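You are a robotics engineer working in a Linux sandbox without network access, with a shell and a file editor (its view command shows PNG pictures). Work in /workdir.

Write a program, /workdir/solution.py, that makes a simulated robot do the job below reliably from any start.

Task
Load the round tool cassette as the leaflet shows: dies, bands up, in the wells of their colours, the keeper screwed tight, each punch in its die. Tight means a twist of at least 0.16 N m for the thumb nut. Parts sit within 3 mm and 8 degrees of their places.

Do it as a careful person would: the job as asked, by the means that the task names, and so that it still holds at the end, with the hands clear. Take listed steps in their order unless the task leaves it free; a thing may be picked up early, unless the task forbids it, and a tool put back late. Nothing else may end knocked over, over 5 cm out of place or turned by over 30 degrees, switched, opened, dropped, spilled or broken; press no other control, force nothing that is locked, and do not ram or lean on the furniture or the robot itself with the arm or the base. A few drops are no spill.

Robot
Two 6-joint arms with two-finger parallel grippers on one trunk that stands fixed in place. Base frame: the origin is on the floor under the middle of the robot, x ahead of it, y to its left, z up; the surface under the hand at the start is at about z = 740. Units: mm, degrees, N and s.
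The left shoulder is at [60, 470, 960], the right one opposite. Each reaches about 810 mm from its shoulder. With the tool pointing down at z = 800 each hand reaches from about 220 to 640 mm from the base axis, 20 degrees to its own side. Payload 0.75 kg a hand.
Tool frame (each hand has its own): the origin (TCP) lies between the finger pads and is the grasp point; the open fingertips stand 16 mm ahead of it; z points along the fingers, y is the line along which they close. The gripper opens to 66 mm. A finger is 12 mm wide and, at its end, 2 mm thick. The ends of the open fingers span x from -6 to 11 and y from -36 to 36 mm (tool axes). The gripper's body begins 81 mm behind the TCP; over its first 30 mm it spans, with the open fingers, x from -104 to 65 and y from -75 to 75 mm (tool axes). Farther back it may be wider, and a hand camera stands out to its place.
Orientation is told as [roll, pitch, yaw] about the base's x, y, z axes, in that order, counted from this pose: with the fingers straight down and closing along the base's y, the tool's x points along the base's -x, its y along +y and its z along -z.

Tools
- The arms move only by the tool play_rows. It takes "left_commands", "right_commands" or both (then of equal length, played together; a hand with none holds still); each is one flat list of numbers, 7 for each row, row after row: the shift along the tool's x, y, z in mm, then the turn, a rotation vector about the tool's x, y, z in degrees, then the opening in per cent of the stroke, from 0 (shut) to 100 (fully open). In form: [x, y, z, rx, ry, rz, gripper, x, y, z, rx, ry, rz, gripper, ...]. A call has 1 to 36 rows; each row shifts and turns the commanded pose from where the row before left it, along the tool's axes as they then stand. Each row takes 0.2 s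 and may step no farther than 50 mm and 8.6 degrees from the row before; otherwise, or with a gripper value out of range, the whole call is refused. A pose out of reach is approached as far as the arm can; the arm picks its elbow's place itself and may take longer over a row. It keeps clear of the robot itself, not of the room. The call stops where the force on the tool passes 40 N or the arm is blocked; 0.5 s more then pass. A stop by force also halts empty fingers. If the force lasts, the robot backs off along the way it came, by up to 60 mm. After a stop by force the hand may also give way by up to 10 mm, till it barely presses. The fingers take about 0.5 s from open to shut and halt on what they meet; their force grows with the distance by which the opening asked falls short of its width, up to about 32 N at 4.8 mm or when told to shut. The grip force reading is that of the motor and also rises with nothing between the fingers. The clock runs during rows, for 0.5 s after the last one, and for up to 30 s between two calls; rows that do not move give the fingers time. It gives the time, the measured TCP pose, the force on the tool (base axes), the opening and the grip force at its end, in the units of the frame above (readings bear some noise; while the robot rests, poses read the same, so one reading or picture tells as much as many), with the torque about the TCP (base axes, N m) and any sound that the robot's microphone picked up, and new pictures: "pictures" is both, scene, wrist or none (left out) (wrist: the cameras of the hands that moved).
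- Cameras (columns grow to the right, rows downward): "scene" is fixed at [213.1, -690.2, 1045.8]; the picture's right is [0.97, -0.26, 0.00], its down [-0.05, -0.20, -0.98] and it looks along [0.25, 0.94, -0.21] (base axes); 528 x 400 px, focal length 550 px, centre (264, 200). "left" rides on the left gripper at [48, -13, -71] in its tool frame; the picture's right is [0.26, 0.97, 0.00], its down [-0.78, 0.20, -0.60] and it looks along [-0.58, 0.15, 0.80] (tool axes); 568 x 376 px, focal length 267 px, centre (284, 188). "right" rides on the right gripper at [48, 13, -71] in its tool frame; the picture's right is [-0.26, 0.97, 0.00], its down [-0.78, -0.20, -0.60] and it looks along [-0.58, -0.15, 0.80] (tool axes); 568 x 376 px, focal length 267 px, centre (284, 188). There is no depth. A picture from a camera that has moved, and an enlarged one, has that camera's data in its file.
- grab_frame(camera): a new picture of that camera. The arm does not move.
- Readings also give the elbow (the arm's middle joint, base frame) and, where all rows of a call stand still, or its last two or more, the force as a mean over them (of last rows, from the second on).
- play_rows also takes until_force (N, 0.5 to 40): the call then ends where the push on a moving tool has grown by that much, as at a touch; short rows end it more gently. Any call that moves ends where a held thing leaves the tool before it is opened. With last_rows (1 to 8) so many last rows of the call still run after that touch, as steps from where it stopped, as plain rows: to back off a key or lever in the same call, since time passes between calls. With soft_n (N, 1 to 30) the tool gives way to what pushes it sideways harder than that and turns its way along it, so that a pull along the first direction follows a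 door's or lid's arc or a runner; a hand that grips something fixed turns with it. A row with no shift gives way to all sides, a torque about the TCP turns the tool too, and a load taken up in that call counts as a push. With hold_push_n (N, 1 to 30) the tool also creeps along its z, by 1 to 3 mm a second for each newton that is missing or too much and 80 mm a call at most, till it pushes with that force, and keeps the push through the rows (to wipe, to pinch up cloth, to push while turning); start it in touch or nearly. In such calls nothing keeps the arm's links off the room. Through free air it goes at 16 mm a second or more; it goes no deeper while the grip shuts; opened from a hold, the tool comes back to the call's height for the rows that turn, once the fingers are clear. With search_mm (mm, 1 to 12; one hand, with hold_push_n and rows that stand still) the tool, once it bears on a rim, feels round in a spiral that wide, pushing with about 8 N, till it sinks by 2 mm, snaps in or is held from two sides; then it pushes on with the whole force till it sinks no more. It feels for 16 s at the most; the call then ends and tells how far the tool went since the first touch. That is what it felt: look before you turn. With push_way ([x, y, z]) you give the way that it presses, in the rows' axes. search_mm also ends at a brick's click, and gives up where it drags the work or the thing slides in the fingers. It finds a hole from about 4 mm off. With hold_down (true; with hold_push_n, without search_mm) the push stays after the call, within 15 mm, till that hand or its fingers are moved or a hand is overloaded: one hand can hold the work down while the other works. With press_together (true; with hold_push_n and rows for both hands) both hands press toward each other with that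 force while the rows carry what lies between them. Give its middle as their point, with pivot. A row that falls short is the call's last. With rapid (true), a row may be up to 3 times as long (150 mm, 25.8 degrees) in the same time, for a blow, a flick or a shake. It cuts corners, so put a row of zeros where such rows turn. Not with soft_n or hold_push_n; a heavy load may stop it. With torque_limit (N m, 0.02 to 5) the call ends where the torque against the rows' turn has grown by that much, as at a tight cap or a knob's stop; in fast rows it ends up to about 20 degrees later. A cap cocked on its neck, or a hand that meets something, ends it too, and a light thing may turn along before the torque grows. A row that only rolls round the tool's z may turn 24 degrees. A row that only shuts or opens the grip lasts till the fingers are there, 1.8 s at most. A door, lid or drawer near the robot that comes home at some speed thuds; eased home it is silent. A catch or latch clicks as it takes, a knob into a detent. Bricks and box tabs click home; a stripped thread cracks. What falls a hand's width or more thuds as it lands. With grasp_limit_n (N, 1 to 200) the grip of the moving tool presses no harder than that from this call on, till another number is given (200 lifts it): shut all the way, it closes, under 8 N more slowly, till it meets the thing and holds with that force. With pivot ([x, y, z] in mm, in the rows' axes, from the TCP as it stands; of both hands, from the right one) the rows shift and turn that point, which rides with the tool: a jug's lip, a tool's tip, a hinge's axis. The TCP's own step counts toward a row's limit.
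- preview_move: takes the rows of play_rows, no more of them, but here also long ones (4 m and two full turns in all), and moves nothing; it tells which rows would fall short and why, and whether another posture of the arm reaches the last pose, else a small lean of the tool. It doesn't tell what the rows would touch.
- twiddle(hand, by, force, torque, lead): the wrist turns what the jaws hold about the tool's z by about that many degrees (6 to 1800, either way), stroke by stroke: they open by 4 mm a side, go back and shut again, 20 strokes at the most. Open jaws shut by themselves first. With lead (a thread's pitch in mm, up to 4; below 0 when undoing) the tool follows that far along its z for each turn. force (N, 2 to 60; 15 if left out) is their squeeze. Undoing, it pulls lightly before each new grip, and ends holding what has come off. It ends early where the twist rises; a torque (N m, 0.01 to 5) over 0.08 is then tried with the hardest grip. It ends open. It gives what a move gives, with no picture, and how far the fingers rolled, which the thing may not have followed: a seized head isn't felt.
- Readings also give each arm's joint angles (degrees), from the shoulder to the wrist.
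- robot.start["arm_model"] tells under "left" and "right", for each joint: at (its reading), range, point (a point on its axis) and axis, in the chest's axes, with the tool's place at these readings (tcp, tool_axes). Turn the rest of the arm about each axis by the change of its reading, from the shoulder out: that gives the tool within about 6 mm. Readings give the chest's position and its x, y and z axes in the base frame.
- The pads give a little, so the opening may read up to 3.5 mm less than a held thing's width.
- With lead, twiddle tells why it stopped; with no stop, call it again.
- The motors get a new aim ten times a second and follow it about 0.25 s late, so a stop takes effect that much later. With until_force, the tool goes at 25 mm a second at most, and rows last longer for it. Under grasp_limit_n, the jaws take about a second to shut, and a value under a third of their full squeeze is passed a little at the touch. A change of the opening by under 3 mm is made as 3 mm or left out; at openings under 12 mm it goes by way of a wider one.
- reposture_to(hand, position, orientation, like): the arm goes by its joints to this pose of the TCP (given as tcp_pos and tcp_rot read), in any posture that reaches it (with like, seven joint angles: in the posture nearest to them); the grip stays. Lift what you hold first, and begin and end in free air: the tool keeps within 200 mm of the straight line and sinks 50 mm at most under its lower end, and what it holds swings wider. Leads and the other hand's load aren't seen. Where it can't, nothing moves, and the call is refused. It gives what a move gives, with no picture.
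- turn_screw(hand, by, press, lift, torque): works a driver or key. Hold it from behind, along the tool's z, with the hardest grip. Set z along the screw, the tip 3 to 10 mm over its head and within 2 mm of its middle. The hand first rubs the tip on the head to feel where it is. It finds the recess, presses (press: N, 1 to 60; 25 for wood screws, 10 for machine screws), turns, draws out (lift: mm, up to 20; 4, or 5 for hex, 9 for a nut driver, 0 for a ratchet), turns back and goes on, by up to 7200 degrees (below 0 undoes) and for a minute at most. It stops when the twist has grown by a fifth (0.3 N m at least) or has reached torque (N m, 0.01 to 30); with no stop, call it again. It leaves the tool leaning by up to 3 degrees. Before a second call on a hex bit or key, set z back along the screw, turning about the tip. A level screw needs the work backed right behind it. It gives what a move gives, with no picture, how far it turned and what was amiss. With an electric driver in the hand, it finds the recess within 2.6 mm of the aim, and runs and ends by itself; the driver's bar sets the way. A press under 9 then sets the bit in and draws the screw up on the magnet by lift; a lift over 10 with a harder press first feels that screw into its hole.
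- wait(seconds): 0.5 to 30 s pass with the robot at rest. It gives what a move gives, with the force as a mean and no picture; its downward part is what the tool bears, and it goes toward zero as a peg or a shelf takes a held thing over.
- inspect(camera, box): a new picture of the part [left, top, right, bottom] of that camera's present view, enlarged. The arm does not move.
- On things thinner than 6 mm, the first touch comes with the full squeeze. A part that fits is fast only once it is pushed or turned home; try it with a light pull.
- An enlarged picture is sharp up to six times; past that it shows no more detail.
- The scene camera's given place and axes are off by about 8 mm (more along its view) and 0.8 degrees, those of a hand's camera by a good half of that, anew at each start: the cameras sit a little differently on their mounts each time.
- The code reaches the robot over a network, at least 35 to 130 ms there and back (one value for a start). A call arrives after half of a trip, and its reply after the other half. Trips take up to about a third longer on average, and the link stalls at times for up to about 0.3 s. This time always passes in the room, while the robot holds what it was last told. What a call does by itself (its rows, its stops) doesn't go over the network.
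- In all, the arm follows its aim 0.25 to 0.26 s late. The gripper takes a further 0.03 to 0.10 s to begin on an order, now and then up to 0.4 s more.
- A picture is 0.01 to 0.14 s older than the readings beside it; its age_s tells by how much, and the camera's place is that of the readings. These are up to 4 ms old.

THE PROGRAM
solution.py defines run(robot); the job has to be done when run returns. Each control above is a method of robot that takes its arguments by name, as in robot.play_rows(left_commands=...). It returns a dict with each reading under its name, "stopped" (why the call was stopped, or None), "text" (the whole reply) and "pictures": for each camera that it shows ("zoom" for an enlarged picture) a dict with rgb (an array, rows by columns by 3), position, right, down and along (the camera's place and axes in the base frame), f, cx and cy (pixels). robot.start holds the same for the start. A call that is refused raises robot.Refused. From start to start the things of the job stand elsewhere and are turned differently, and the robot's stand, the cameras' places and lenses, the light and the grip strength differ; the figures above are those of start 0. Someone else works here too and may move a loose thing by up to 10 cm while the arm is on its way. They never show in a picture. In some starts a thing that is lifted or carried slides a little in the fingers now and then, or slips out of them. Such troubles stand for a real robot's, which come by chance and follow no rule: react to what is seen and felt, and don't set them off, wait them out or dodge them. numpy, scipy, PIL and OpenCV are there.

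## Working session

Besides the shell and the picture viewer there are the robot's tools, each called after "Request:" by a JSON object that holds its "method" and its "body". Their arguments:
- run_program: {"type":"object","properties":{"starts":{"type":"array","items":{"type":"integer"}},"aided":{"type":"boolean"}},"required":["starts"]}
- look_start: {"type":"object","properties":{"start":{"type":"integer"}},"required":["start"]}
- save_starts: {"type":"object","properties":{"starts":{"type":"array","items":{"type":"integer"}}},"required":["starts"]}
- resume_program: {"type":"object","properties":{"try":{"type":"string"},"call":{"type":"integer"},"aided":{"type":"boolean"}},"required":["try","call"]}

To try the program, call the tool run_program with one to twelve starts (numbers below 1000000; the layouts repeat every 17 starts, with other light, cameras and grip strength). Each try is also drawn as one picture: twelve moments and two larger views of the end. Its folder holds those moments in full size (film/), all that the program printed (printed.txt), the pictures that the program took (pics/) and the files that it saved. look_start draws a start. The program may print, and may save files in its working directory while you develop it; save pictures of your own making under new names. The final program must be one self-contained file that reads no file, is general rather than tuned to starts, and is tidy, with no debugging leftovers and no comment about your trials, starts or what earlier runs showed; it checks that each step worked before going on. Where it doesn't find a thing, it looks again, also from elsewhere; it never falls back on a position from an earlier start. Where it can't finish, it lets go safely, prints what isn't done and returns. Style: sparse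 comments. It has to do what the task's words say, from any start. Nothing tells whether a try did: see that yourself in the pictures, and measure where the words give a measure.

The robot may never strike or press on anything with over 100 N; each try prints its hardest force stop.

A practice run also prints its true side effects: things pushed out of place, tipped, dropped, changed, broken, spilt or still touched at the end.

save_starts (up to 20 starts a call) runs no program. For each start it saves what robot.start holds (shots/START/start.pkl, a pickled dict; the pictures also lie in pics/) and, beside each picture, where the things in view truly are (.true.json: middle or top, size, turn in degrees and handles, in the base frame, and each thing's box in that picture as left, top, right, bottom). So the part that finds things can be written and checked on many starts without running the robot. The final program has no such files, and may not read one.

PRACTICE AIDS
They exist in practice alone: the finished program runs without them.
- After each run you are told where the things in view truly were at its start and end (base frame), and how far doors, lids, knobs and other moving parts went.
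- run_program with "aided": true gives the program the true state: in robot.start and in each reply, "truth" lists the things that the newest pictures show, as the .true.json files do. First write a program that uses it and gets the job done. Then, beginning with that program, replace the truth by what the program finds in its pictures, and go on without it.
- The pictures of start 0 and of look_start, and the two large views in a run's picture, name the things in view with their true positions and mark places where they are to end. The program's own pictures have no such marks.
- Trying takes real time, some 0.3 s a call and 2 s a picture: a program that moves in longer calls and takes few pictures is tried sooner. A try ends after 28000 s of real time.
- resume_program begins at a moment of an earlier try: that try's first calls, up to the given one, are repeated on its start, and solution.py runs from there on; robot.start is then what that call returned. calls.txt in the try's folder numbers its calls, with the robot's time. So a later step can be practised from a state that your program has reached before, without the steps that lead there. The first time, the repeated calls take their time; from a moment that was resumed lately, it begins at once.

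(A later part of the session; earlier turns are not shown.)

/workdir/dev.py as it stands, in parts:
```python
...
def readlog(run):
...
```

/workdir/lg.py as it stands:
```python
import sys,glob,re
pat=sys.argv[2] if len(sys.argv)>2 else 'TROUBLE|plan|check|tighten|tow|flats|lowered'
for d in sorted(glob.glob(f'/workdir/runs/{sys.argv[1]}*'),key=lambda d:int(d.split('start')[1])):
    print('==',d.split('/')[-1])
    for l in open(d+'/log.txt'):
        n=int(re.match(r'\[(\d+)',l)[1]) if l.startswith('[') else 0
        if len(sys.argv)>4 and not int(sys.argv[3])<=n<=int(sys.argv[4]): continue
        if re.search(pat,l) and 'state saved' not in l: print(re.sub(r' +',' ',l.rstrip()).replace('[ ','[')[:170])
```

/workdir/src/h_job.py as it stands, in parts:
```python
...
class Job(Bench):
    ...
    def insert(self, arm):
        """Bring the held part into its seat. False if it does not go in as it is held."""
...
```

Request:
{"method": "run_program", "body": {"starts": [10,11,12,15,16,2,20,30,31,22,26,25], "aided": true}}

```text
start 10: the program ran to its end; ended at 812 s after 586 calls; force stops 0; side effects: none; picture: runs/025_start10/film.png
truly, at the start (base frame, mm): cassette base middle [349.0, 143.0, 769.0], turned -10.0 degrees; red upsetting die middle [416.0, 282.0, 753.0], turned -108.0 degrees; red upsetting punch middle [583.0, 161.0, 771.0], turned 6.0 degrees; yellow hexagon die middle [499.0, 262.0, 753.0], turned 17.0 degrees; yellow hexagon punch middle [646.0, 128.0, 771.0], turned 156.0 degrees; blue piercing die middle [520.0, 109.0, 753.0], turned 134.0 degrees; blue piercing punch middle [455.0, 63.0, 771.0], turned 49.0 degrees; keeper disc middle [349.0, -121.0, 748.0], turned 104.0 degrees; thumb nut middle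 [456.0, -18.0, 748.0], turned -76.0 degrees; punch stand middle [560.0, -35.0, 752.0], turned -90.0 degrees; carbide segment middle [395.0, -287.0, 754.0], turned 110.0 degrees; carbide segment middle [460.0, -287.0, 754.0], turned -110.0 degrees; carbide segment middle [395.0, -345.0, 754.0], turned -10.0 degrees; carbide segment middle [525.0, -287.0, 754.0], turned 40.0 degrees; carbide segment middle [460.0, -345.0, 754.0], turned 10.0 degrees; carbide segment middle [525.0, -345.0, 754.0], turned 175.0 degrees
truly, at the end (base frame, mm): cassette base middle [349.0, 143.0, 769.0], turned -16.0 degrees; red upsetting die middle [358.0, 175.0, 759.0], turned -160.0 degrees; red upsetting punch middle [358.0, 175.0, 787.0], turned -13.0 degrees; yellow hexagon die middle [317.0, 136.0, 759.0], turned 73.0 degrees; yellow hexagon punch middle [317.0, 136.0, 787.0], turned 12.0 degrees; blue piercing die middle [372.0, 119.0, 759.0], turned 122.0 degrees; blue piercing punch middle [372.0, 119.0, 787.0], turned 44.0 degrees; keeper disc middle [349.0, 143.0, 780.0], turned 105.0 degrees; thumb nut middle [349.0, 143.0, 797.0], turned -61.0 degrees; carbide segment middle [395.0, -345.0, 754.0], turned -10.0 degrees; carbide segment middle [395.0, -287.0, 754.0], turned 110.0 degrees; flanged casing middle [465.0, -470.0, 757.0], turned -90.0 degrees; carbide segment middle [460.0, -345.0, 754.0], turned 10.0 degrees; carbide segment middle [460.0, -287.0, 754.0], turned -110.0 degrees; clamp ring middle [465.0, -595.0, 748.0], turned -70.0 degrees; carbide segment middle [525.0, -345.0, 754.0], turned 175.0 degrees
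left hand: stopped in row 5 (left hand): the held thing left the tool; the commanded pose is now the measured one
the nut has moved
left hand: stopped in row 7 (left hand): the held thing left the tool; the commanded pose is now the measured one
left hand: stopped in row 6 (left hand): the held thing left the tool; the commanded pose is now the measured one
left hand: stopped in row 7 (left hand): the held thing left the tool; the commanded pose is now the measured one
The wrist reads a twist of 0.19 N m at the nut.
The cassette is loaded.

start 11: the program ran to its end; ended at 547 s after 365 calls; force stops 0; side effects: none; picture: runs/025_start11/film.png
truly, at the start (base frame, mm): cassette base middle [443.0, 100.0, 769.0], turned -175.0 degrees; red upsetting die middle [436.0, 248.0, 753.0], turned -88.0 degrees; red upsetting punch middle [495.0, -57.0, 771.0], turned -49.0 degrees; yellow hexagon die middle [329.0, 236.0, 753.0], turned -61.0 degrees; yellow hexagon punch middle [627.0, -57.0, 771.0], turned -33.0 degrees; blue piercing die middle [509.0, 260.0, 753.0], turned 14.0 degrees; blue piercing punch middle [290.0, 40.0, 771.0], turned -135.0 degrees; keeper disc middle [590.0, 94.0, 748.0], turned -97.0 degrees; thumb nut middle [420.0, -26.0, 748.0], turned -10.0 degrees; punch stand middle [560.0, -85.0, 752.0], turned -90.0 degrees; carbide segment middle [395.0, -337.0, 754.0], turned 110.0 degrees; carbide segment middle [460.0, -337.0, 754.0], turned -110.0 degrees; carbide segment middle [395.0, -395.0, 754.0], turned -10.0 degrees; carbide segment middle [525.0, -337.0, 754.0], turned 40.0 degrees; carbide segment middle [460.0, -395.0, 754.0], turned 10.0 degrees
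truly, at the end (base frame, mm): cassette base middle [443.0, 101.0, 769.0], turned -176.0 degrees; red upsetting die middle [445.0, 68.0, 759.0], turned -110.0 degrees; red upsetting punch middle [445.0, 67.0, 787.0], turned -47.0 degrees; yellow hexagon die middle [470.0, 119.0, 759.0], turned -26.0 degrees; yellow hexagon punch middle [470.0, 119.0, 787.0], turned 94.0 degrees; blue piercing die middle [413.0, 115.0, 759.0], turned 28.0 degrees; blue piercing punch middle [413.0, 115.0, 787.0], turned -118.0 degrees; keeper disc middle [443.0, 101.0, 780.0], turned -56.0 degrees; thumb nut middle [443.0, 101.0, 797.0], turned -38.0 degrees; carbide segment middle [395.0, -395.0, 754.0], turned -10.0 degrees; carbide segment middle [395.0, -337.0, 754.0], turned 110.0 degrees; carbide segment middle [460.0, -395.0, 754.0], turned 10.0 degrees; flanged casing middle [465.0, -520.0, 757.0], turned -90.0 degrees; carbide segment middle [460.0, -337.0, 754.0], turned -110.0 degrees; carbide segment middle [525.0, -395.0, 754.0], turned 175.0 degrees; carbide segment middle [525.0, -337.0, 754.0], turned 40.0 degrees
The wrist reads a twist of 0.32 N m at the nut.
The cassette is loaded.

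start 12: the program ran to its end; ended at 687 s after 478 calls; force stops 0; side effects: none; picture: runs/025_start12/film.png
truly, at the start (base frame, mm): cassette base middle [521.0, 158.0, 769.0], turned -175.0 degrees; red upsetting die middle [481.0, 354.0, 753.0], turned 165.0 degrees; red upsetting punch middle [315.0, 84.0, 771.0], turned -38.0 degrees; yellow hexagon die middle [389.0, 182.0, 753.0], turned 53.0 degrees; yellow hexagon punch middle [428.0, -5.0, 771.0], turned 31.0 degrees; blue piercing die middle [279.0, 145.0, 753.0], turned -46.0 degrees; blue piercing punch middle [573.0, -96.0, 771.0], turned 89.0 degrees; keeper disc middle [306.0, -117.0, 748.0], turned 124.0 degrees; thumb nut middle [376.0, 78.0, 748.0], turned 36.0 degrees; carbide segment middle [345.0, -287.0, 754.0], turned 110.0 degrees; carbide segment middle [410.0, -287.0, 754.0], turned -110.0 degrees; punch stand middle [510.0, -35.0, 752.0], turned -90.0 degrees; carbide segment middle [475.0, -287.0, 754.0], turned 40.0 degrees; carbide segment middle [345.0, -345.0, 754.0], turned -10.0 degrees; carbide segment middle [410.0, -345.0, 754.0], turned 10.0 degrees; leaflet middle [760.0, 142.0, 873.0], turned -92.0 degrees
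truly, at the end (base frame, mm): cassette base middle [520.0, 158.0, 769.0], turned -177.0 degrees; red upsetting die middle [522.0, 125.0, 759.0], turned 120.0 degrees; red upsetting punch middle [522.0, 125.0, 787.0], turned -48.0 degrees; yellow hexagon die middle [548.0, 176.0, 759.0], turned -28.0 degrees; yellow hexagon punch middle [548.0, 176.0, 787.0], turned 92.0 degrees; blue piercing die middle [491.0, 173.0, 759.0], turned -22.0 degrees; blue piercing punch middle [491.0, 173.0, 787.0], turned 120.0 degrees; keeper disc middle [520.0, 158.0, 780.0], turned -177.0 degrees; thumb nut middle [520.0, 158.0, 797.0], turned 40.0 degrees; carbide segment middle [345.0, -345.0, 754.0], turned -10.0 degrees; flanged casing middle [415.0, -470.0, 757.0], turned -90.0 degrees; carbide segment middle [345.0, -287.0, 754.0], turned 110.0 degrees; carbide segment middle [410.0, -345.0, 754.0], turned 10.0 degrees; carbide segment middle [410.0, -287.0, 754.0], turned -110.0 degrees; clamp ring middle [415.0, -595.0, 748.0], turned -70.0 degrees; carbide segment middle [475.0, -345.0, 754.0], turned 175.0 degrees
left hand: stopped in row 8 (left hand): the held thing left the tool; the commanded pose is now the measured one
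no hand can bring the red die to its place
no hand can bring the red die to its place
the keeper is not where it was
The wrist reads a twist of 0.25 N m at the nut.
left hand: stopped in row 5 (left hand): the held thing left the tool; the commanded pose is now the measured one
The cassette is loaded.

start 15: the program ran to its end; ended at 563 s after 371 calls; force stops 0; side effects: none; picture: runs/025_start15/film.png
truly, at the start (base frame, mm): cassette base middle [370.0, 25.0, 769.0], turned 180.0 degrees; red upsetting die middle [290.0, 220.0, 753.0], turned -16.0 degrees; red upsetting punch middle [580.0, -121.0, 771.0], turned 52.0 degrees; yellow hexagon die middle [516.0, 46.0, 753.0], turned -30.0 degrees; yellow hexagon punch middle [525.0, -16.0, 771.0], turned 1.0 degrees; blue piercing die middle [516.0, 284.0, 753.0], turned -103.0 degrees; blue piercing punch middle [344.0, -99.0, 771.0], turned 70.0 degrees; keeper disc middle [383.0, -251.0, 748.0], turned 128.0 degrees; thumb nut middle [577.0, -178.0, 748.0], turned -46.0 degrees; punch stand middle [510.0, -135.0, 752.0], turned -90.0 degrees; carbide segment middle [345.0, -387.0, 754.0], turned 110.0 degrees; carbide segment middle [410.0, -387.0, 754.0], turned -110.0 degrees; carbide segment middle [475.0, -387.0, 754.0], turned 40.0 degrees; carbide segment middle [345.0, -445.0, 754.0], turned -10.0 degrees; carbide segment middle [410.0, -445.0, 754.0], turned 10.0 degrees; carbide segment middle [475.0, -445.0, 754.0], turned 175.0 degrees
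truly, at the end (base frame, mm): cassette base middle [365.0, 34.0, 769.0], turned 173.0 degrees; red upsetting die middle [361.0, 2.0, 759.0], turned -26.0 degrees; red upsetting punch middle [361.0, 1.0, 787.0], turned 56.0 degrees; yellow hexagon die middle [396.0, 47.0, 759.0], turned -37.0 degrees; yellow hexagon punch middle [396.0, 47.0, 787.0], turned -34.0 degrees; blue piercing die middle [339.0, 54.0, 759.0], turned -99.0 degrees; blue piercing punch middle [339.0, 54.0, 787.0], turned 131.0 degrees; keeper disc middle [366.0, 34.0, 780.0], turned 172.0 degrees; thumb nut middle [365.0, 34.0, 797.0], turned 26.0 degrees; carbide segment middle [345.0, -445.0, 754.0], turned -10.0 degrees; carbide segment middle [345.0, -387.0, 754.0], turned 110.0 degrees; carbide segment middle [410.0, -445.0, 754.0], turned 10.0 degrees; carbide segment middle [410.0, -387.0, 754.0], turned -110.0 degrees; flanged casing middle [415.0, -570.0, 757.0], turned -90.0 degrees; carbide segment middle [475.0, -445.0, 754.0], turned 175.0 degrees; carbide segment middle [475.0, -387.0, 754.0], turned 40.0 degrees
the yellow die is not where it was
The wrist reads a twist of 0.32 N m at the nut.
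The cassette is loaded.

start 16: the program ran to its end; ended at 481 s after 327 calls; force stops 0; side effects: none; picture: runs/025_start16/film.png
truly, at the start (base frame, mm): cassette base middle [361.0, 120.0, 769.0], turned 127.0 degrees; red upsetting die middle [512.0, 88.0, 753.0], turned -78.0 degrees; red upsetting punch middle [378.0, -91.0, 771.0], turned -14.0 degrees; yellow hexagon die middle [301.0, 263.0, 753.0], turned -73.0 degrees; yellow hexagon punch middle [527.0, -226.0, 771.0], turned -14.0 degrees; blue piercing die middle [486.0, 280.0, 753.0], turned 0.0 degrees; blue piercing punch middle [618.0, -88.0, 771.0], turned 4.0 degrees; keeper disc middle [615.0, 64.0, 748.0], turned 80.0 degrees; thumb nut middle [408.0, -1.0, 748.0], turned 136.0 degrees; carbide segment middle [395.0, -337.0, 754.0], turned 110.0 degrees; carbide segment middle [460.0, -337.0, 754.0], turned -110.0 degrees; carbide segment middle [395.0, -395.0, 754.0], turned -10.0 degrees; carbide segment middle [525.0, -337.0, 754.0], turned 40.0 degrees; carbide segment middle [460.0, -395.0, 754.0], turned 10.0 degrees; carbide segment middle [525.0, -395.0, 754.0], turned 175.0 degrees; punch stand middle [560.0, -85.0, 752.0], turned -90.0 degrees
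truly, at the end (base frame, mm): cassette base middle [361.0, 121.0, 769.0], turned 126.0 degrees; red upsetting die middle [334.0, 102.0, 759.0], turned -34.0 degrees; red upsetting punch middle [334.0, 102.0, 787.0], turned -20.0 degrees; yellow hexagon die middle [391.0, 108.0, 759.0], turned -84.0 degrees; yellow hexagon punch middle [391.0, 108.0, 787.0], turned 37.0 degrees; blue piercing die middle [357.0, 154.0, 759.0], turned -6.0 degrees; blue piercing punch middle [357.0, 154.0, 787.0], turned 31.0 degrees; keeper disc middle [361.0, 121.0, 780.0], turned 126.0 degrees; thumb nut middle [361.0, 121.0, 797.0], turned 149.0 degrees; carbide segment middle [395.0, -395.0, 754.0], turned -10.0 degrees; carbide segment middle [395.0, -337.0, 754.0], turned 110.0 degrees; carbide segment middle [460.0, -395.0, 754.0], turned 10.0 degrees; carbide segment middle [460.0, -337.0, 754.0], turned -110.0 degrees; flanged casing middle [465.0, -520.0, 757.0], turned -90.0 degrees; carbide segment middle [525.0, -395.0, 754.0], turned 175.0 degrees; carbide segment middle [525.0, -337.0, 754.0], turned 40.0 degrees
The wrist reads a twist of 0.33 N m at the nut.
The cassette is loaded.

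start 2: the program ran to its end; ended at 493 s after 333 calls; force stops 0; side effects: none; picture: runs/025_start2/film.png
truly, at the start (base frame, mm): cassette base middle [433.0, 126.0, 769.0], turned -88.0 degrees; red upsetting die middle [314.0, 355.0, 753.0], turned -156.0 degrees; red upsetting punch middle [528.0, 73.0, 771.0], turned 80.0 degrees; yellow hexagon die middle [341.0, 249.0, 753.0], turned -160.0 degrees; yellow hexagon punch middle [280.0, -133.0, 771.0], turned -111.0 degrees; blue piercing die middle [402.0, 301.0, 753.0], turned 161.0 degrees; blue piercing punch middle [380.0, -129.0, 771.0], turned -80.0 degrees; keeper disc middle [379.0, -26.0, 748.0], turned -86.0 degrees; thumb nut middle [482.0, 249.0, 748.0], turned 150.0 degrees; punch stand middle [510.0, -35.0, 752.0], turned -90.0 degrees; carbide segment middle [345.0, -287.0, 754.0], turned 110.0 degrees; carbide segment middle [410.0, -287.0, 754.0], turned -110.0 degrees; carbide segment middle [475.0, -287.0, 754.0], turned 40.0 degrees; carbide segment middle [345.0, -345.0, 754.0], turned -10.0 degrees; carbide segment middle [410.0, -345.0, 754.0], turned 10.0 degrees; leaflet middle [710.0, 21.0, 873.0], turned -92.0 degrees
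truly, at the end (base frame, mm): cassette base middle [432.0, 127.0, 769.0], turned -88.0 degrees; red upsetting punch middle [465.0, 128.0, 787.0], turned 90.0 degrees; yellow hexagon die middle [415.0, 155.0, 759.0], turned -179.0 degrees; yellow hexagon punch middle [415.0, 154.0, 787.0], turned -59.0 degrees; blue piercing die middle [416.0, 98.0, 759.0], turned 131.0 degrees; blue piercing punch middle [417.0, 98.0, 787.0], turned 14.0 degrees; keeper disc middle [432.0, 127.0, 780.0], turned -88.0 degrees; thumb nut middle [432.0, 127.0, 797.0], turned 150.0 degrees; carbide segment middle [345.0, -345.0, 754.0], turned -10.0 degrees; flanged casing middle [415.0, -470.0, 757.0], turned -90.0 degrees; carbide segment middle [410.0, -345.0, 754.0], turned 10.0 degrees; carbide segment middle [345.0, -287.0, 754.0], turned 110.0 degrees; carbide segment middle [410.0, -287.0, 754.0], turned -110.0 degrees; clamp ring middle [415.0, -595.0, 748.0], turned -70.0 degrees; carbide segment middle [475.0, -345.0, 754.0], turned 175.0 degrees; carbide segment middle [475.0, -287.0, 754.0], turned 40.0 degrees
the blue die is not where it was
The wrist reads a twist of 0.33 N m at the nut.
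The cassette is loaded.

start 20: the program ran to its end; ended at 609 s after 400 calls; force stops 0; side effects: none; picture: runs/025_start20/film.png
truly, at the start (base frame, mm): cassette base middle [484.0, 333.0, 769.0], turned 0.0 degrees; red upsetting die middle [301.0, 233.0, 753.0], turned -171.0 degrees; red upsetting punch middle [505.0, -184.0, 771.0], turned 100.0 degrees; yellow hexagon die middle [336.0, 141.0, 753.0], turned 47.0 degrees; yellow hexagon punch middle [426.0, 191.0, 771.0], turned -128.0 degrees; blue piercing die middle [486.0, 127.0, 753.0], turned -72.0 degrees; blue piercing punch middle [422.0, -117.0, 771.0], turned -150.0 degrees; keeper disc middle [452.0, 5.0, 748.0], turned -75.0 degrees; thumb nut middle [559.0, 148.0, 748.0], turned 147.0 degrees; punch stand middle [560.0, -35.0, 752.0], turned -90.0 degrees; carbide segment middle [395.0, -287.0, 754.0], turned 110.0 degrees; carbide segment middle [460.0, -287.0, 754.0], turned -110.0 degrees; carbide segment middle [525.0, -287.0, 754.0], turned 40.0 degrees; carbide segment middle [395.0, -345.0, 754.0], turned -10.0 degrees; carbide segment middle [460.0, -345.0, 754.0], turned 10.0 degrees; carbide segment middle [525.0, -345.0, 754.0], turned 175.0 degrees
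truly, at the end (base frame, mm): cassette base middle [483.0, 333.0, 769.0], turned -1.0 degrees; red upsetting die middle [484.0, 366.0, 759.0], turned 164.0 degrees; red upsetting punch middle [484.0, 366.0, 787.0], turned 128.0 degrees; yellow hexagon die middle [454.0, 317.0, 759.0], turned -91.0 degrees; yellow hexagon punch middle [455.0, 317.0, 787.0], turned -91.0 degrees; blue piercing die middle [511.0, 317.0, 759.0], turned -85.0 degrees; blue piercing punch middle [511.0, 317.0, 787.0], turned -103.0 degrees; keeper disc middle [483.0, 333.0, 780.0], turned -1.0 degrees; thumb nut middle [483.0, 333.0, 797.0], turned -40.0 degrees; carbide segment middle [395.0, -345.0, 754.0], turned -10.0 degrees; flanged casing middle [465.0, -470.0, 757.0], turned -90.0 degrees; carbide segment middle [395.0, -287.0, 754.0], turned 110.0 degrees; carbide segment middle [460.0, -345.0, 754.0], turned 10.0 degrees; carbide segment middle [460.0, -287.0, 754.0], turned -110.0 degrees; clamp ring middle [465.0, -595.0, 748.0], turned -70.0 degrees; carbide segment middle [525.0, -345.0, 754.0], turned 175.0 degrees
left hand: stopped in row 4 (left hand): the held thing left the tool; the commanded pose is now the measured one
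The wrist reads a twist of 0.31 N m at the nut.
The cassette is loaded.

start 30: the program ran to its end; ended at 594 s after 379 calls; force stops 0; side effects: none; picture: runs/025_start30/film.png
truly, at the start (base frame, mm): cassette base middle [555.0, 68.0, 769.0], turned 110.0 degrees; red upsetting die middle [406.0, 63.0, 753.0], turned -155.0 degrees; red upsetting punch middle [565.0, -253.0, 771.0], turned -66.0 degrees; yellow hexagon die middle [290.0, 74.0, 753.0], turned 132.0 degrees; yellow hexagon punch middle [367.0, -102.0, 771.0], turned -19.0 degrees; blue piercing die middle [350.0, 300.0, 753.0], turned -161.0 degrees; blue piercing punch middle [498.0, -173.0, 771.0], turned -111.0 degrees; keeper disc middle [366.0, -192.0, 748.0], turned -173.0 degrees; thumb nut middle [372.0, 202.0, 748.0], turned 122.0 degrees; carbide segment middle [395.0, -387.0, 754.0], turned 110.0 degrees; punch stand middle [560.0, -135.0, 752.0], turned -90.0 degrees; carbide segment middle [460.0, -387.0, 754.0], turned -110.0 degrees; carbide segment middle [525.0, -387.0, 754.0], turned 40.0 degrees; carbide segment middle [395.0, -445.0, 754.0], turned -10.0 degrees; carbide segment middle [460.0, -445.0, 754.0], turned 10.0 degrees; carbide segment middle [525.0, -445.0, 754.0], turned 175.0 degrees
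truly, at the end (base frame, mm): cassette base middle [505.0, 107.0, 769.0], turned 106.0 degrees; red upsetting die middle [474.0, 99.0, 759.0], turned -130.0 degrees; red upsetting punch middle [474.0, 99.0, 787.0], turned -69.0 degrees; yellow hexagon die middle [529.0, 84.0, 759.0], turned -104.0 degrees; yellow hexagon punch middle [529.0, 84.0, 787.0], turned 16.0 degrees; blue piercing die middle [514.0, 139.0, 759.0], turned 90.0 degrees; blue piercing punch middle [514.0, 139.0, 787.0], turned -91.0 degrees; keeper disc middle [505.0, 108.0, 780.0], turned -134.0 degrees; thumb nut middle [505.0, 107.0, 797.0], turned 138.0 degrees; carbide segment middle [395.0, -445.0, 754.0], turned -10.0 degrees; carbide segment middle [395.0, -387.0, 754.0], turned 110.0 degrees; carbide segment middle [460.0, -445.0, 754.0], turned 10.0 degrees; carbide segment middle [460.0, -387.0, 754.0], turned -110.0 degrees; flanged casing middle [465.0, -570.0, 757.0], turned -90.0 degrees; carbide segment middle [525.0, -445.0, 754.0], turned 175.0 degrees; carbide segment middle [525.0, -387.0, 754.0], turned 40.0 degrees
the keeper is not where it was
The wrist reads a twist of 0.31 N m at the nut.
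The cassette is loaded.

start 31: the program ran to its end; ended at 225 s after 190 calls; force stops 0; side effects: cas die red is still touched; picture: runs/025_start31/film.png
truly, at the start (base frame, mm): cassette base middle [430.0, 64.0, 769.0], turned 97.0 degrees; red upsetting die middle [303.0, 124.0, 753.0], turned 157.0 degrees; red upsetting punch middle [552.0, 54.0, 771.0], turned 16.0 degrees; yellow hexagon die middle [549.0, 213.0, 753.0], turned 72.0 degrees; yellow hexagon punch middle [583.0, -120.0, 771.0], turned -61.0 degrees; blue piercing die middle [606.0, 46.0, 753.0], turned -172.0 degrees; blue piercing punch middle [457.0, -135.0, 749.0], turned -117.0 degrees; keeper disc middle [344.0, -105.0, 748.0], turned -121.0 degrees; thumb nut middle [454.0, -249.0, 748.0], turned 77.0 degrees; punch stand middle [516.0, -128.0, 752.0], turned -96.0 degrees; carbide segment middle [345.0, -387.0, 754.0], turned 110.0 degrees; carbide segment middle [410.0, -387.0, 754.0], turned -110.0 degrees; carbide segment middle [475.0, -387.0, 754.0], turned 40.0 degrees; carbide segment middle [345.0, -445.0, 754.0], turned -10.0 degrees; carbide segment middle [410.0, -445.0, 754.0], turned 10.0 degrees; carbide segment middle [475.0, -445.0, 754.0], turned 175.0 degrees
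truly, at the end (base frame, mm): cassette base middle [453.0, 145.0, 769.0], turned 96.0 degrees; red upsetting die middle [266.0, 445.0, 1073.0], turned -173.0 degrees; red upsetting punch middle [552.0, 54.0, 771.0], turned 16.0 degrees; yellow hexagon die middle [549.0, 213.0, 753.0], turned 72.0 degrees; yellow hexagon punch middle [583.0, -120.0, 771.0], turned -61.0 degrees; blue piercing die middle [606.0, 46.0, 753.0], turned -172.0 degrees; blue piercing punch middle [457.0, -135.0, 749.0], turned -117.0 degrees; keeper disc middle [344.0, -105.0, 748.0], turned -121.0 degrees; thumb nut middle [454.0, -249.0, 748.0], turned 77.0 degrees; carbide segment middle [345.0, -445.0, 754.0], turned -10.0 degrees; carbide segment middle [345.0, -387.0, 754.0], turned 110.0 degrees; carbide segment middle [410.0, -445.0, 754.0], turned 10.0 degrees; carbide segment middle [410.0, -387.0, 754.0], turned -110.0 degrees; flanged casing middle [415.0, -570.0, 757.0], turned -90.0 degrees; carbide segment middle [475.0, -445.0, 754.0], turned 175.0 degrees; carbide segment middle [475.0, -387.0, 754.0], turned 40.0 degrees
the base is not where it was
left hand: out of reach
left hand: out of reach
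left hand: out of reach
left hand: out of reach
left hand: out of reach
left hand: out of reach
left hand: out of reach
left hand: out of reach
left hand: out of reach
left hand: out of reach
left hand: out of reach
left hand: out of reach
left hand: out of reach
left hand: out of reach
left hand: out of reach
left hand: out of reach
left hand: out of reach
left hand: out of reach
left hand: out of reach
left hand: out of reach
left hand: out of reach
left hand: out of reach
left hand: out of reach
left hand: out of reach
left hand: out of reach
left hand: out of reach
left hand: out of reach
left hand: out of reach
left hand: out of reach
left hand: out of reach
left hand: out of reach
left hand: out of reach
left hand: out of reach
left hand: out of reach
left hand: out of reach
left hand: out of reach
left hand: out of reach
left hand: out of reach
left hand: out of reach
left hand: out of reach
left hand: out of reach
left hand: out of reach
left hand: out of reach
left hand: out of reach
left hand: out of reach
left hand: out of reach
left hand: out of reach
left hand: out of reach
left hand: out of reach
left hand: out of reach
left hand: out of reach
left hand: out of reach
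left hand: out of reach
left hand: out of reach
left hand: out of reach
left hand: out of reach
left hand: out of reach
left hand: out of reach
left hand: out of reach
left hand: out of reach
Not done: red die, yellow die, blue die, keeper, nut, yellow punch, red punch, blue punch

start 22: the program ran to its end; ended at 664 s after 521 calls; force stops 0; side effects: none; picture: runs/025_start22/film.png
truly, at the start (base frame, mm): cassette base middle [490.0, 58.0, 769.0], turned -91.0 degrees; red upsetting die middle [403.0, 274.0, 753.0], turned -59.0 degrees; red upsetting punch middle [535.0, -35.0, 771.0], turned 68.0 degrees; yellow hexagon die middle [547.0, 220.0, 753.0], turned 98.0 degrees; yellow hexagon punch middle [635.0, -66.0, 749.0], turned 135.0 degrees; blue piercing die middle [321.0, 139.0, 753.0], turned -144.0 degrees; blue piercing punch middle [527.0, 151.0, 771.0], turned -65.0 degrees; keeper disc middle [366.0, -212.0, 748.0], turned 141.0 degrees; thumb nut middle [333.0, 24.0, 748.0], turned 5.0 degrees; carbide segment middle [395.0, -387.0, 754.0], turned 110.0 degrees
truly, at the end (base frame, mm): cassette base middle [491.0, 57.0, 769.0], turned -91.0 degrees; red upsetting die middle [524.0, 57.0, 759.0], turned 28.0 degrees; red upsetting punch middle [535.0, -35.0, 771.0], turned 68.0 degrees; yellow hexagon die middle [475.0, 86.0, 759.0], turned 119.0 degrees; yellow hexagon punch middle [635.0, -66.0, 749.0], turned 135.0 degrees; blue piercing die middle [474.0, 29.0, 759.0], turned -165.0 degrees; blue piercing punch middle [527.0, 151.0, 771.0], turned -65.0 degrees; keeper disc middle [551.0, 101.0, 766.0], turned 149.0 degrees; thumb nut middle [333.0, 24.0, 748.0], turned 5.0 degrees; carbide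 segment middle [395.0, -445.0, 754.0], turned -10.0 degrees; carbide segment middle [395.0, -387.0, 754.0], turned 110.0 degrees; carbide segment middle [460.0, -445.0, 754.0], turned 10.0 degrees; carbide segment middle [460.0, -387.0, 754.0], turned -110.0 degrees; flanged casing middle [465.0, -570.0, 757.0], turned -90.0 degrees; carbide segment middle [525.0, -445.0, 754.0], turned 175.0 degrees; carbide segment middle [525.0, -387.0, 754.0], turned 40.0 degrees
the red die is not where it was
right hand: stopped in row 5 (right hand): the held thing left the tool; the commanded pose is now the measured one
right hand: stopped in row 5 (right hand): the held thing left the tool; the commanded pose is now the measured one
left hand: stopped in row 4 (left hand): the held thing left the tool; the commanded pose is now the measured one
Not done: keeper (not found), nut, yellow punch, red punch, blue punch

start 26: the program ran to its end; ended at 605 s after 409 calls; force stops 0; side effects: none; picture: runs/025_start26/film.png
truly, at the start (base frame, mm): cassette base middle [350.0, -37.0, 769.0], turned 36.0 degrees; red upsetting die middle [511.0, 141.0, 753.0], turned 86.0 degrees; red upsetting punch middle [572.0, -12.0, 771.0], turned -166.0 degrees; yellow hexagon die middle [576.0, 137.0, 753.0], turned 60.0 degrees; yellow hexagon punch middle [450.0, 149.0, 771.0], turned 113.0 degrees; blue piercing die middle [516.0, 10.0, 753.0], turned 107.0 degrees; blue piercing punch middle [459.0, 47.0, 771.0], turned 166.0 degrees; keeper disc middle [311.0, -214.0, 748.0], turned -103.0 degrees; thumb nut middle [511.0, -345.0, 748.0], turned 149.0 degrees; punch stand middle [510.0, -185.0, 752.0], turned -90.0 degrees; carbide segment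 middle [345.0, -437.0, 754.0], turned 110.0 degrees; carbide segment middle [410.0, -437.0, 754.0], turned -110.0 degrees; carbide segment middle [475.0, -437.0, 754.0], turned 40.0 degrees
truly, at the end (base frame, mm): cassette base middle [350.0, -39.0, 769.0], turned 35.0 degrees; red upsetting die middle [331.0, -13.0, 759.0], turned 50.0 degrees; red upsetting punch middle [572.0, -12.0, 771.0], turned -166.0 degrees; yellow hexagon die middle [336.0, -69.0, 759.0], turned 5.0 degrees; yellow hexagon punch middle [450.0, 149.0, 771.0], turned 113.0 degrees; blue piercing die middle [383.0, -36.0, 759.0], turned 139.0 degrees; blue piercing punch middle [459.0, 47.0, 771.0], turned 166.0 degrees; keeper disc middle [350.0, -39.0, 780.0], turned -85.0 degrees; thumb nut middle [350.0, -39.0, 797.0], turned 151.0 degrees; carbide segment middle [345.0, -437.0, 754.0], turned 110.0 degrees; carbide segment middle [345.0, -495.0, 754.0], turned -10.0 degrees; carbide segment middle [410.0, -437.0, 754.0], turned -110.0 degrees; carbide segment middle [410.0, -495.0, 754.0], turned 10.0 degrees; carbide segment middle [475.0, -437.0, 754.0], turned 40.0 degrees; carbide segment middle [475.0, -495.0, 754.0], turned 175.0 degrees; flanged casing middle [415.0, -620.0, 757.0], turned -90.0 degrees
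The wrist reads a twist of 0.31 N m at the nut.
Not done: yellow punch (not found), red punch, blue punch

start 25: the program ran to its end; ended at 508 s after 352 calls; force stops 0; side effects: none; picture: runs/025_start25/film.png
truly, at the start (base frame, mm): cassette base middle [383.0, 29.0, 769.0], turned 94.0 degrees; red upsetting die middle [511.0, 175.0, 753.0], turned -127.0 degrees; red upsetting punch middle [423.0, 154.0, 771.0], turned 45.0 degrees; yellow hexagon die middle [519.0, 271.0, 753.0], turned 125.0 degrees; yellow hexagon punch middle [587.0, -174.0, 771.0], turned -79.0 degrees; blue piercing die middle [349.0, 282.0, 753.0], turned 101.0 degrees; blue piercing punch middle [595.0, -216.0, 771.0], turned -73.0 degrees; keeper disc middle [353.0, -140.0, 748.0], turned -177.0 degrees; thumb nut middle [257.0, -57.0, 748.0], turned -54.0 degrees; carbide segment middle [345.0, -337.0, 754.0], turned 110.0 degrees; carbide segment middle [410.0, -337.0, 754.0], turned -110.0 degrees; carbide segment middle [475.0, -337.0, 754.0], turned 40.0 degrees; punch stand middle [510.0, -85.0, 752.0], turned -90.0 degrees; carbide segment middle [345.0, -395.0, 754.0], turned -10.0 degrees; carbide segment middle [410.0, -395.0, 754.0], turned 10.0 degrees; carbide segment middle [475.0, -395.0, 754.0], turned 175.0 degrees
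truly, at the end (base frame, mm): cassette base middle [382.0, 31.0, 769.0], turned 93.0 degrees; red upsetting die middle [349.0, 29.0, 759.0], turned -94.0 degrees; red upsetting punch middle [349.0, 29.0, 787.0], turned 54.0 degrees; yellow hexagon die middle [400.0, 3.0, 759.0], turned 63.0 degrees; yellow hexagon punch middle [400.0, 3.0, 787.0], turned 3.0 degrees; blue piercing die middle [397.0, 60.0, 759.0], turned 44.0 degrees; blue piercing punch middle [397.0, 61.0, 787.0], turned -69.0 degrees; keeper disc middle [382.0, 31.0, 780.0], turned -148.0 degrees; thumb nut middle [382.0, 31.0, 797.0], turned -52.0 degrees; carbide segment middle [345.0, -395.0, 754.0], turned -10.0 degrees; carbide segment middle [345.0, -337.0, 754.0], turned 110.0 degrees; carbide segment middle [410.0, -395.0, 754.0], turned 10.0 degrees; flanged casing middle [415.0, -520.0, 757.0], turned -90.0 degrees; carbide segment middle [410.0, -337.0, 754.0], turned -110.0 degrees; carbide segment middle [475.0, -395.0, 754.0], turned 175.0 degrees; carbide segment middle [475.0, -337.0, 754.0], turned 40.0 degrees
left hand: stopped in row 6 (left hand): the held thing left the tool; the commanded pose is now the measured one
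the blue die is not where it was
left hand: stopped in row 5 (left hand): the held thing left the tool; the commanded pose is now the measured one
The wrist reads a twist of 0.34 N m at the nut.
The cassette is loaded.
```

```bash
cd /workdir; python3 lg.py 025_start31 'travel|TROUBLE|plan|TRUTH (base|red die)|fit base|held' 45 100 | head -40; cat > tmp/rep.py <<'E'
import sys; sys.path.insert(0,'/workdir')
from dev import *
L=readlog(sys.argv[1]+'/../'+sys.argv[1])
for k in map(int,sys.argv[2:]):
    n,kw,r=L[k]; print(k,n,{a:(np.array(b).reshape(-1,7).round(1).tolist() if 'commands' in a else b) for a,b in kw.items()}); print(' | '.join(l for l in r['text'].split('\n') if 'chest' not in l)[:1200])
E
```

```text
== 025_start31
[46 37s] travel right [270. -440. 1090.] level 88 room 50.8 rows 11
[47 42s] travel left [286.67 330. 950. ] level 87 room 76.2 rows 7
[49 45s] travel left [343.33 330. 950. ] level 0 room 75.2 rows 4
[51 47s] travel left [470. 330. 950.] level 89 room 99.4 rows 5
[53 49s] travel left [270. 440. 1090.] level 89 room 129.3 rows 9
[54 52s] travel right [470. -240. 950.] level 89 room 139.3 rows 11
[57 55s] travel right [343.33 -240. 950. ] level 90 room 99.1 rows 5
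[59 58s] travel right [286.67 -240. 950. ] level 0 room 76.2 rows 4
[61 60s] travel right [270. -440. 1090.] level 87 room 74.5 rows 9
[62 63s] travel left [286.67 110. 950. ] level 87 room 76.2 rows 12
[64 66s] travel left [343.33 110. 950. ] level 88 room 68.7 rows 4
[67 68s] travel left [470. 110. 950.] level 89 room 101.3 rows 5
[70 71s] TRUTH base [430.0, 64.0, 769.0] 97.0 0 | believed loose 0 [429.11 62.23 769.14] 97
[70 71s] TRUTH red die [303.0, 124.0, 753.0] 157.0 0 | believed loose 0 [301.28 122.66 753.05] 6
[70 71s] plan red die left cost 0.1 lean 0 yaw -54 open 56.0 rest None
[70 71s] travel left [303.05 120.23 852.55] level 90 room 40.9 rows 10
[78 82s] held red die 0.75 [0.26 -0.25 0.27 0.03 -0.09 -0.01] gap 33.3
[78 82s] TRUTH red die [304.0, 126.0, 795.0] 158.0 0 | believed held 0 [0. 0. 13.] 0
[78 82s] TRUTH base [453.0, 145.0, 769.0] 96.0 0 | believed loose 0 [429.64 61.61 769.12] 97
[78 82s] travel left [399.38 57.09 847.93] level 99 room 1.1 rows 8
[80 85s] fit base 0 0.04 miss [-3.13 -2.46 0.82 0.01 -0.01 -18.47] surprise 15.4
[81 85s] fit base 0 0.04 miss [-4.89 -4.65 3.4 -0.1 0.17 -14.84] surprise 11.0
[81 85s] TROUBLE the base is not where it was
[84 90s] held red die 0.7 [0.05 -0.02 0.11 -0.03 -0.15 0.01] gap 33.3
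[84 90s] TRUTH red die [398.0, 61.0, 896.0] -161.0 1 | believed held 0 [0. 0. 13.] 0
[84 90s] TRUTH base [453.0, 145.0, 769.0] 96.0 0 | believed lost 0 [0. 0. 29.] 0
[84 90s] travel left [270. 440. 1090.] level 99 room 121.6 rows 14
[85 94s] travel right [399.24 17.87 918.15] level 88 room 128.9 rows 17
[88 98s] fit base 0 0.83 miss [0.84 -0.82 0.05 -0.23 0.05 4.77] surprise 0.6
[88 98s] TRUTH red die [263.0, 448.0, 1075.0] -173.0 1 | believed held 0 [0. 0. 13.] 0
[88 98s] TRUTH base [453.0, 145.0, 769.0] 96.0 0 | believed loose 0 [453.69 145.11 769.03] 95
[88 98s] travel left [423.35 141.61 847.72] level 99 room 3.0 rows 14
[89 103s] TROUBLE left hand: out of reach
[91 106s] TROUBLE left hand: out of reach
[93 108s] TROUBLE left hand: out of reach
[93 108s] TRUTH red die [421.0, 155.0, 851.0] -164.0 0 | believed held 0 [0. 0. 13.] 0
[93 108s] TRUTH base [453.0, 145.0, 769.0] 96.0 0 | believed loose 0 [453.69 145.11 769.03] 95
[93 108s] travel left [423.35 141.61 847.72] level 0 room 3.0 rows 3
[94 109s] TROUBLE left hand: out of reach
```

```bash
cd /workdir && python3 lg.py 025_start26 'yellow punch' | head -40; python3 lg.py 025_start22 'keeper|TROUBLE' 120 600 | head -60
```

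```text
== 025_start26
[13 8s] confirm yellow punch [(0.39, 0), (0.3, 90), (0.3, 180)] [460.04 142.03 740. 0. ]
[14 8s] confirm yellow punch [(0.18, 0)] [537.45 130.86 740. 0. ]
[22 13s] confirm yellow punch [(0.22, 0), (0.21, 90), (0.23, 90), (0.13, 180)] [529.68 143.72 740. 0. ]
[38 27s] confirm yellow punch [(0.24, 0)] [637.16 -174.74 740. 0. ]
[46 32s] confirm yellow punch [(0.21, 0)] [634.95 -180.42 740. 0. ]
[62 54s] confirm yellow punch [(0.21, 0)] [642.2 -177.72 740. 0. ]
[78 77s] confirm yellow punch [(0.22, 0)] [634.88 -157.83 740. 0. ]
[82 82s] TRUTH yellow punch [450.0, 149.0, 771.0] 113.0 0 | believed lost 0 [0. 0. 31.] 0
[282 420s] confirm yellow punch [(0.24, 0)] [638.31 -164.71 740. 0. ]
[285 422s] confirm yellow punch [(0.22, 0)] [635.2 -165.33 740. 0. ]
[298 440s] confirm yellow punch [(0.23, 0)] [636.65 -171.55 740. 0. ]
[313 463s] confirm yellow punch [(0.2, 0)] [636.57 -155.17 740. 0. ]
[317 468s] TRUTH yellow punch [450.0, 149.0, 771.0] 113.0 0 | believed lost 0 [0. 0. 31.] 0
[328 486s] confirm yellow punch [(0.25, 0)] [638.36 -164.2 740. 0. ]
[331 488s] confirm yellow punch [(0.22, 0)] [635.31 -165.47 740. 0. ]
[344 507s] confirm yellow punch [(0.24, 0)] [636.66 -171.39 740. 0. ]
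[359 530s] confirm yellow punch [(0.21, 0)] [636.88 -155.61 740. 0. ]
[363 534s] TRUTH yellow punch [450.0, 149.0, 771.0] 113.0 0 | believed lost 0 [0. 0. 31.] 0
[376 554s] confirm yellow punch [(0.22, 0)] [634.25 -165.47 740. 0. ]
[389 573s] confirm yellow punch [(0.25, 0)] [636.04 -170.55 740. 0. ]
[404 596s] confirm yellow punch [(0.21, 0)] [637.12 -156.26 740. 0. ]
[408 600s] TRUTH yellow punch [450.0, 149.0, 771.0] 113.0 0 | believed lost 0 [0. 0. 31.] 0
== 025_start22
[130 168s] TROUBLE right hand: stopped in row 5 (right hand): the held thing left the tool; the commanded pose is now the measured one
[144 196s] TROUBLE right hand: stopped in row 5 (right hand): the held thing left the tool; the commanded pose is now the measured one
[180 252s] plan keeper right cost 4.7 lean 0 yaw 42 open 48.0 rest (array([300., -135., 740.]), 0)
[182 256s] fit keeper 0 0.8 miss [1.82 -0.61 0.92 -0.31 0.16 0.1 ] surprise 1.8
[184 258s] fit keeper 0 0.74 miss [-0.09 -1.33 0.78 -0.16 -0.28 -0.16] surprise 4.4
[188 262s] held keeper 0.67 [-0.19 1.47 0.16 0.17 -0.35 0.19] gap 25.2
[190 264s] held keeper 0.71 [-0.02 -0.05 0.03 0.18 0.07 -0.08] gap 25.2
[196 272s] fit keeper 0 0.79 miss [0.03 0.73 -0.81 -0.31 0.11 -0.35] surprise 1.5
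[196 272s] TRUTH keeper [305.0, -134.0, 748.0] 161.0 0 | believed loose 0 [301.61 -135.14 748.88] 41
[196 272s] plan keeper left cost 4.4 lean 20 yaw -59 open 48.0 rest None
[199 282s] fit keeper 0 0.72 miss [0.69 1.88 -0.84 -0.04 -0.02 0.23] surprise 1.7
[201 284s] fit keeper 0 0.72 miss [0.18 0.29 0.05 -0.1 -0.2 0.13] surprise 1.3
[205 289s] held keeper 0.64 [0.09 -1.29 0.28 -0.41 -0. -0.07] gap 25.2
[205 289s] TRUTH keeper [301.0, -127.0, 785.0] 161.0 1 | believed held 0 [0. 0. 8.5] 0
[209 295s] held keeper 0.6 [0.08 -0.35 -0.02 -0.18 0.13 0.05] gap 25.2
[224 325s] held keeper 0.63 [0.46 3.4 -2.19 0.35 0.38 -1.92] gap 25.2
[227 330s] TROUBLE left hand: stopped in row 4 (left hand): the held thing left the tool; the commanded pose is now the measured one
[229 334s] TRUTH keeper [551.0, 101.0, 766.0] 149.0 22 | believed lost 0 [0. 0. 8.5] 0
[232 336s] confirm keeper [(0.19, 0), (0.21, 0)] [556.42 95.09 740. 30. ]
[233 336s] confirm keeper [(0.19, 0), (0.22, 0)] [558.76 93.62 740. 30. ]
[234 336s] confirm keeper [(0.13, 0), (0.14, 0)] [614.02 -74.2 740. 30. ]
[235 336s] rummage keeper 0.36 [472.77 66.97 792.48 -1.25 -0.11 35.96] 51.9 True
[238 342s] confirm keeper [(0.19, 0), (0.19, 0)] [558.69 102.64 740. 20. ]
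[239 342s] confirm keeper [(0.2, 0), (0.21, 0)] [554.85 100.13 740. 30. ]
[240 342s] rummage keeper 0.36 [485.9 65.35 743.78 9.65 42.46 47.52] -28.8 True
[243 349s] confirm keeper [(0.22, 0), (0.22, 0)] [553.89 92.63 740. 30. ]
[246 349s] rummage keeper 0.33 [480.97 66.81 786.43 -4.61 -2.48 32.94] 42.5 True
[249 355s] confirm keeper [(0.19, 0), (0.19, 0)] [557.99 93.67 740. 30. ]
[250 355s] confirm keeper [(0.2, 0), (0.19, 0)] [559.77 91.45 740. 50. ]
[251 355s] confirm keeper [(0.2, 0), (0.18, 0)] [611.7 -77.66 740. 0. ]
[252 355s] rummage keeper 0.35 [468.05 72.1 793.01 -2.55 0.57 28.8 ] 51.3 False
[258 363s] rummage keeper 0.38 [459.92 79.15 795.26 -1.47 1.13 20.32] 54.2 True
[261 367s] confirm keeper [(0.22, 0), (0.21, 0)] [554.91 91.24 740. 30. ]
[262 367s] confirm keeper [(0.22, 0), (0.18, 0)] [554.78 91.28 740. 30. ]
[266 375s] confirm keeper [(0.2, 0), (0.1, 0)] [619.91 -142.17 740. 50. ]
[297 409s] confirm keeper [(0.2, 0), (0.19, 0)] [555.17 97.19 740. 90. ]
[299 409s] confirm keeper [(0.2, 0), (0.19, 0)] [554.77 97.17 740. 90. ]
[302 412s] confirm keeper [(0.18, 0), (0.2, 0)] [566.35 100.1 740. 40. ]
[303 412s] confirm keeper [(0.17, 0), (0.18, 0)] [564.8 99.46 740. 40. ]
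[304 412s] confirm keeper [(0.19, 0), (0.19, 0)] [568.27 102.77 740. 50. ]
[305 412s] rummage keeper 0.3 [459.56 53.44 780.56 -12.46 6.61 6.3 ] 29.1 True
[308 417s] confirm keeper [(0.17, 0), (0.16, 0)] [560.26 100.44 740. 40. ]
[316 428s] confirm keeper [(0.26, 0), (0.21, 0)] [539.65 63.44 740. 20. ]
[318 428s] confirm keeper [(0.22, 0), (0.22, 0)] [556.59 80.07 740. 70. ]
[319 428s] rummage keeper 0.4 [468.77 66.68 788.77 -31.3 11.55 -4.13] 22.3 True
[323 433s] confirm keeper [(0.22, 0), (0.23, 0)] [560.12 105.01 740. 10. ]
[324 433s] TRUTH keeper [551.0, 101.0, 766.0] 149.0 22 | believed lost 0 [0. 0. 8.5] 0
[328 442s] confirm keeper [(0.19, 0), (0.18, 0)] [561.03 98.9 740. 40. ]
[329 442s] confirm keeper [(0.2, 0), (0.2, 0)] [567.83 -79.19 740. 40. ]
[331 442s] rummage keeper 0.34 [474.14 62.31 783.33 -5.17 -2.05 20.02] 39.1 True
[334 448s] confirm keeper [(0.21, 0), (0.19, 0)] [558.83 102.58 740. 40. ]
[335 448s] confirm keeper [(0.22, 0), (0.19, 0)] [558.74 101.04 740. 40. ]
[336 448s] rummage keeper 0.3 [487.25 65.97 740.61 10.2 40.41 43.68] -30.9 True
[339 455s] confirm keeper [(0.17, 0), (0.22, 0)] [553.94 92.64 740. 30. ]
[342 455s] rummage keeper 0.34 [480.14 64.71 784.35 -3.25 -7.05 21.56] 38.3 True
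[345 460s] confirm keeper [(0.22, 0), (0.19, 0)] [558.98 93.18 740. 30. ]
[346 460s] confirm keeper [(0.19, 0), (0.2, 0)] [560.91 91.17 740. 50. ]
[347 460s] confirm keeper [(0.2, 0), (0.18, 0)] [612.17 -77.56 740. 0. ]
[348 460s] rummage keeper 0.35 [467.82 72.19 793.52 -2.3 0.27 28.92] 52.1 FalseException ignored on flushing sys.stdout:
BrokenPipeError: [Errno 32] Broken pipe
```

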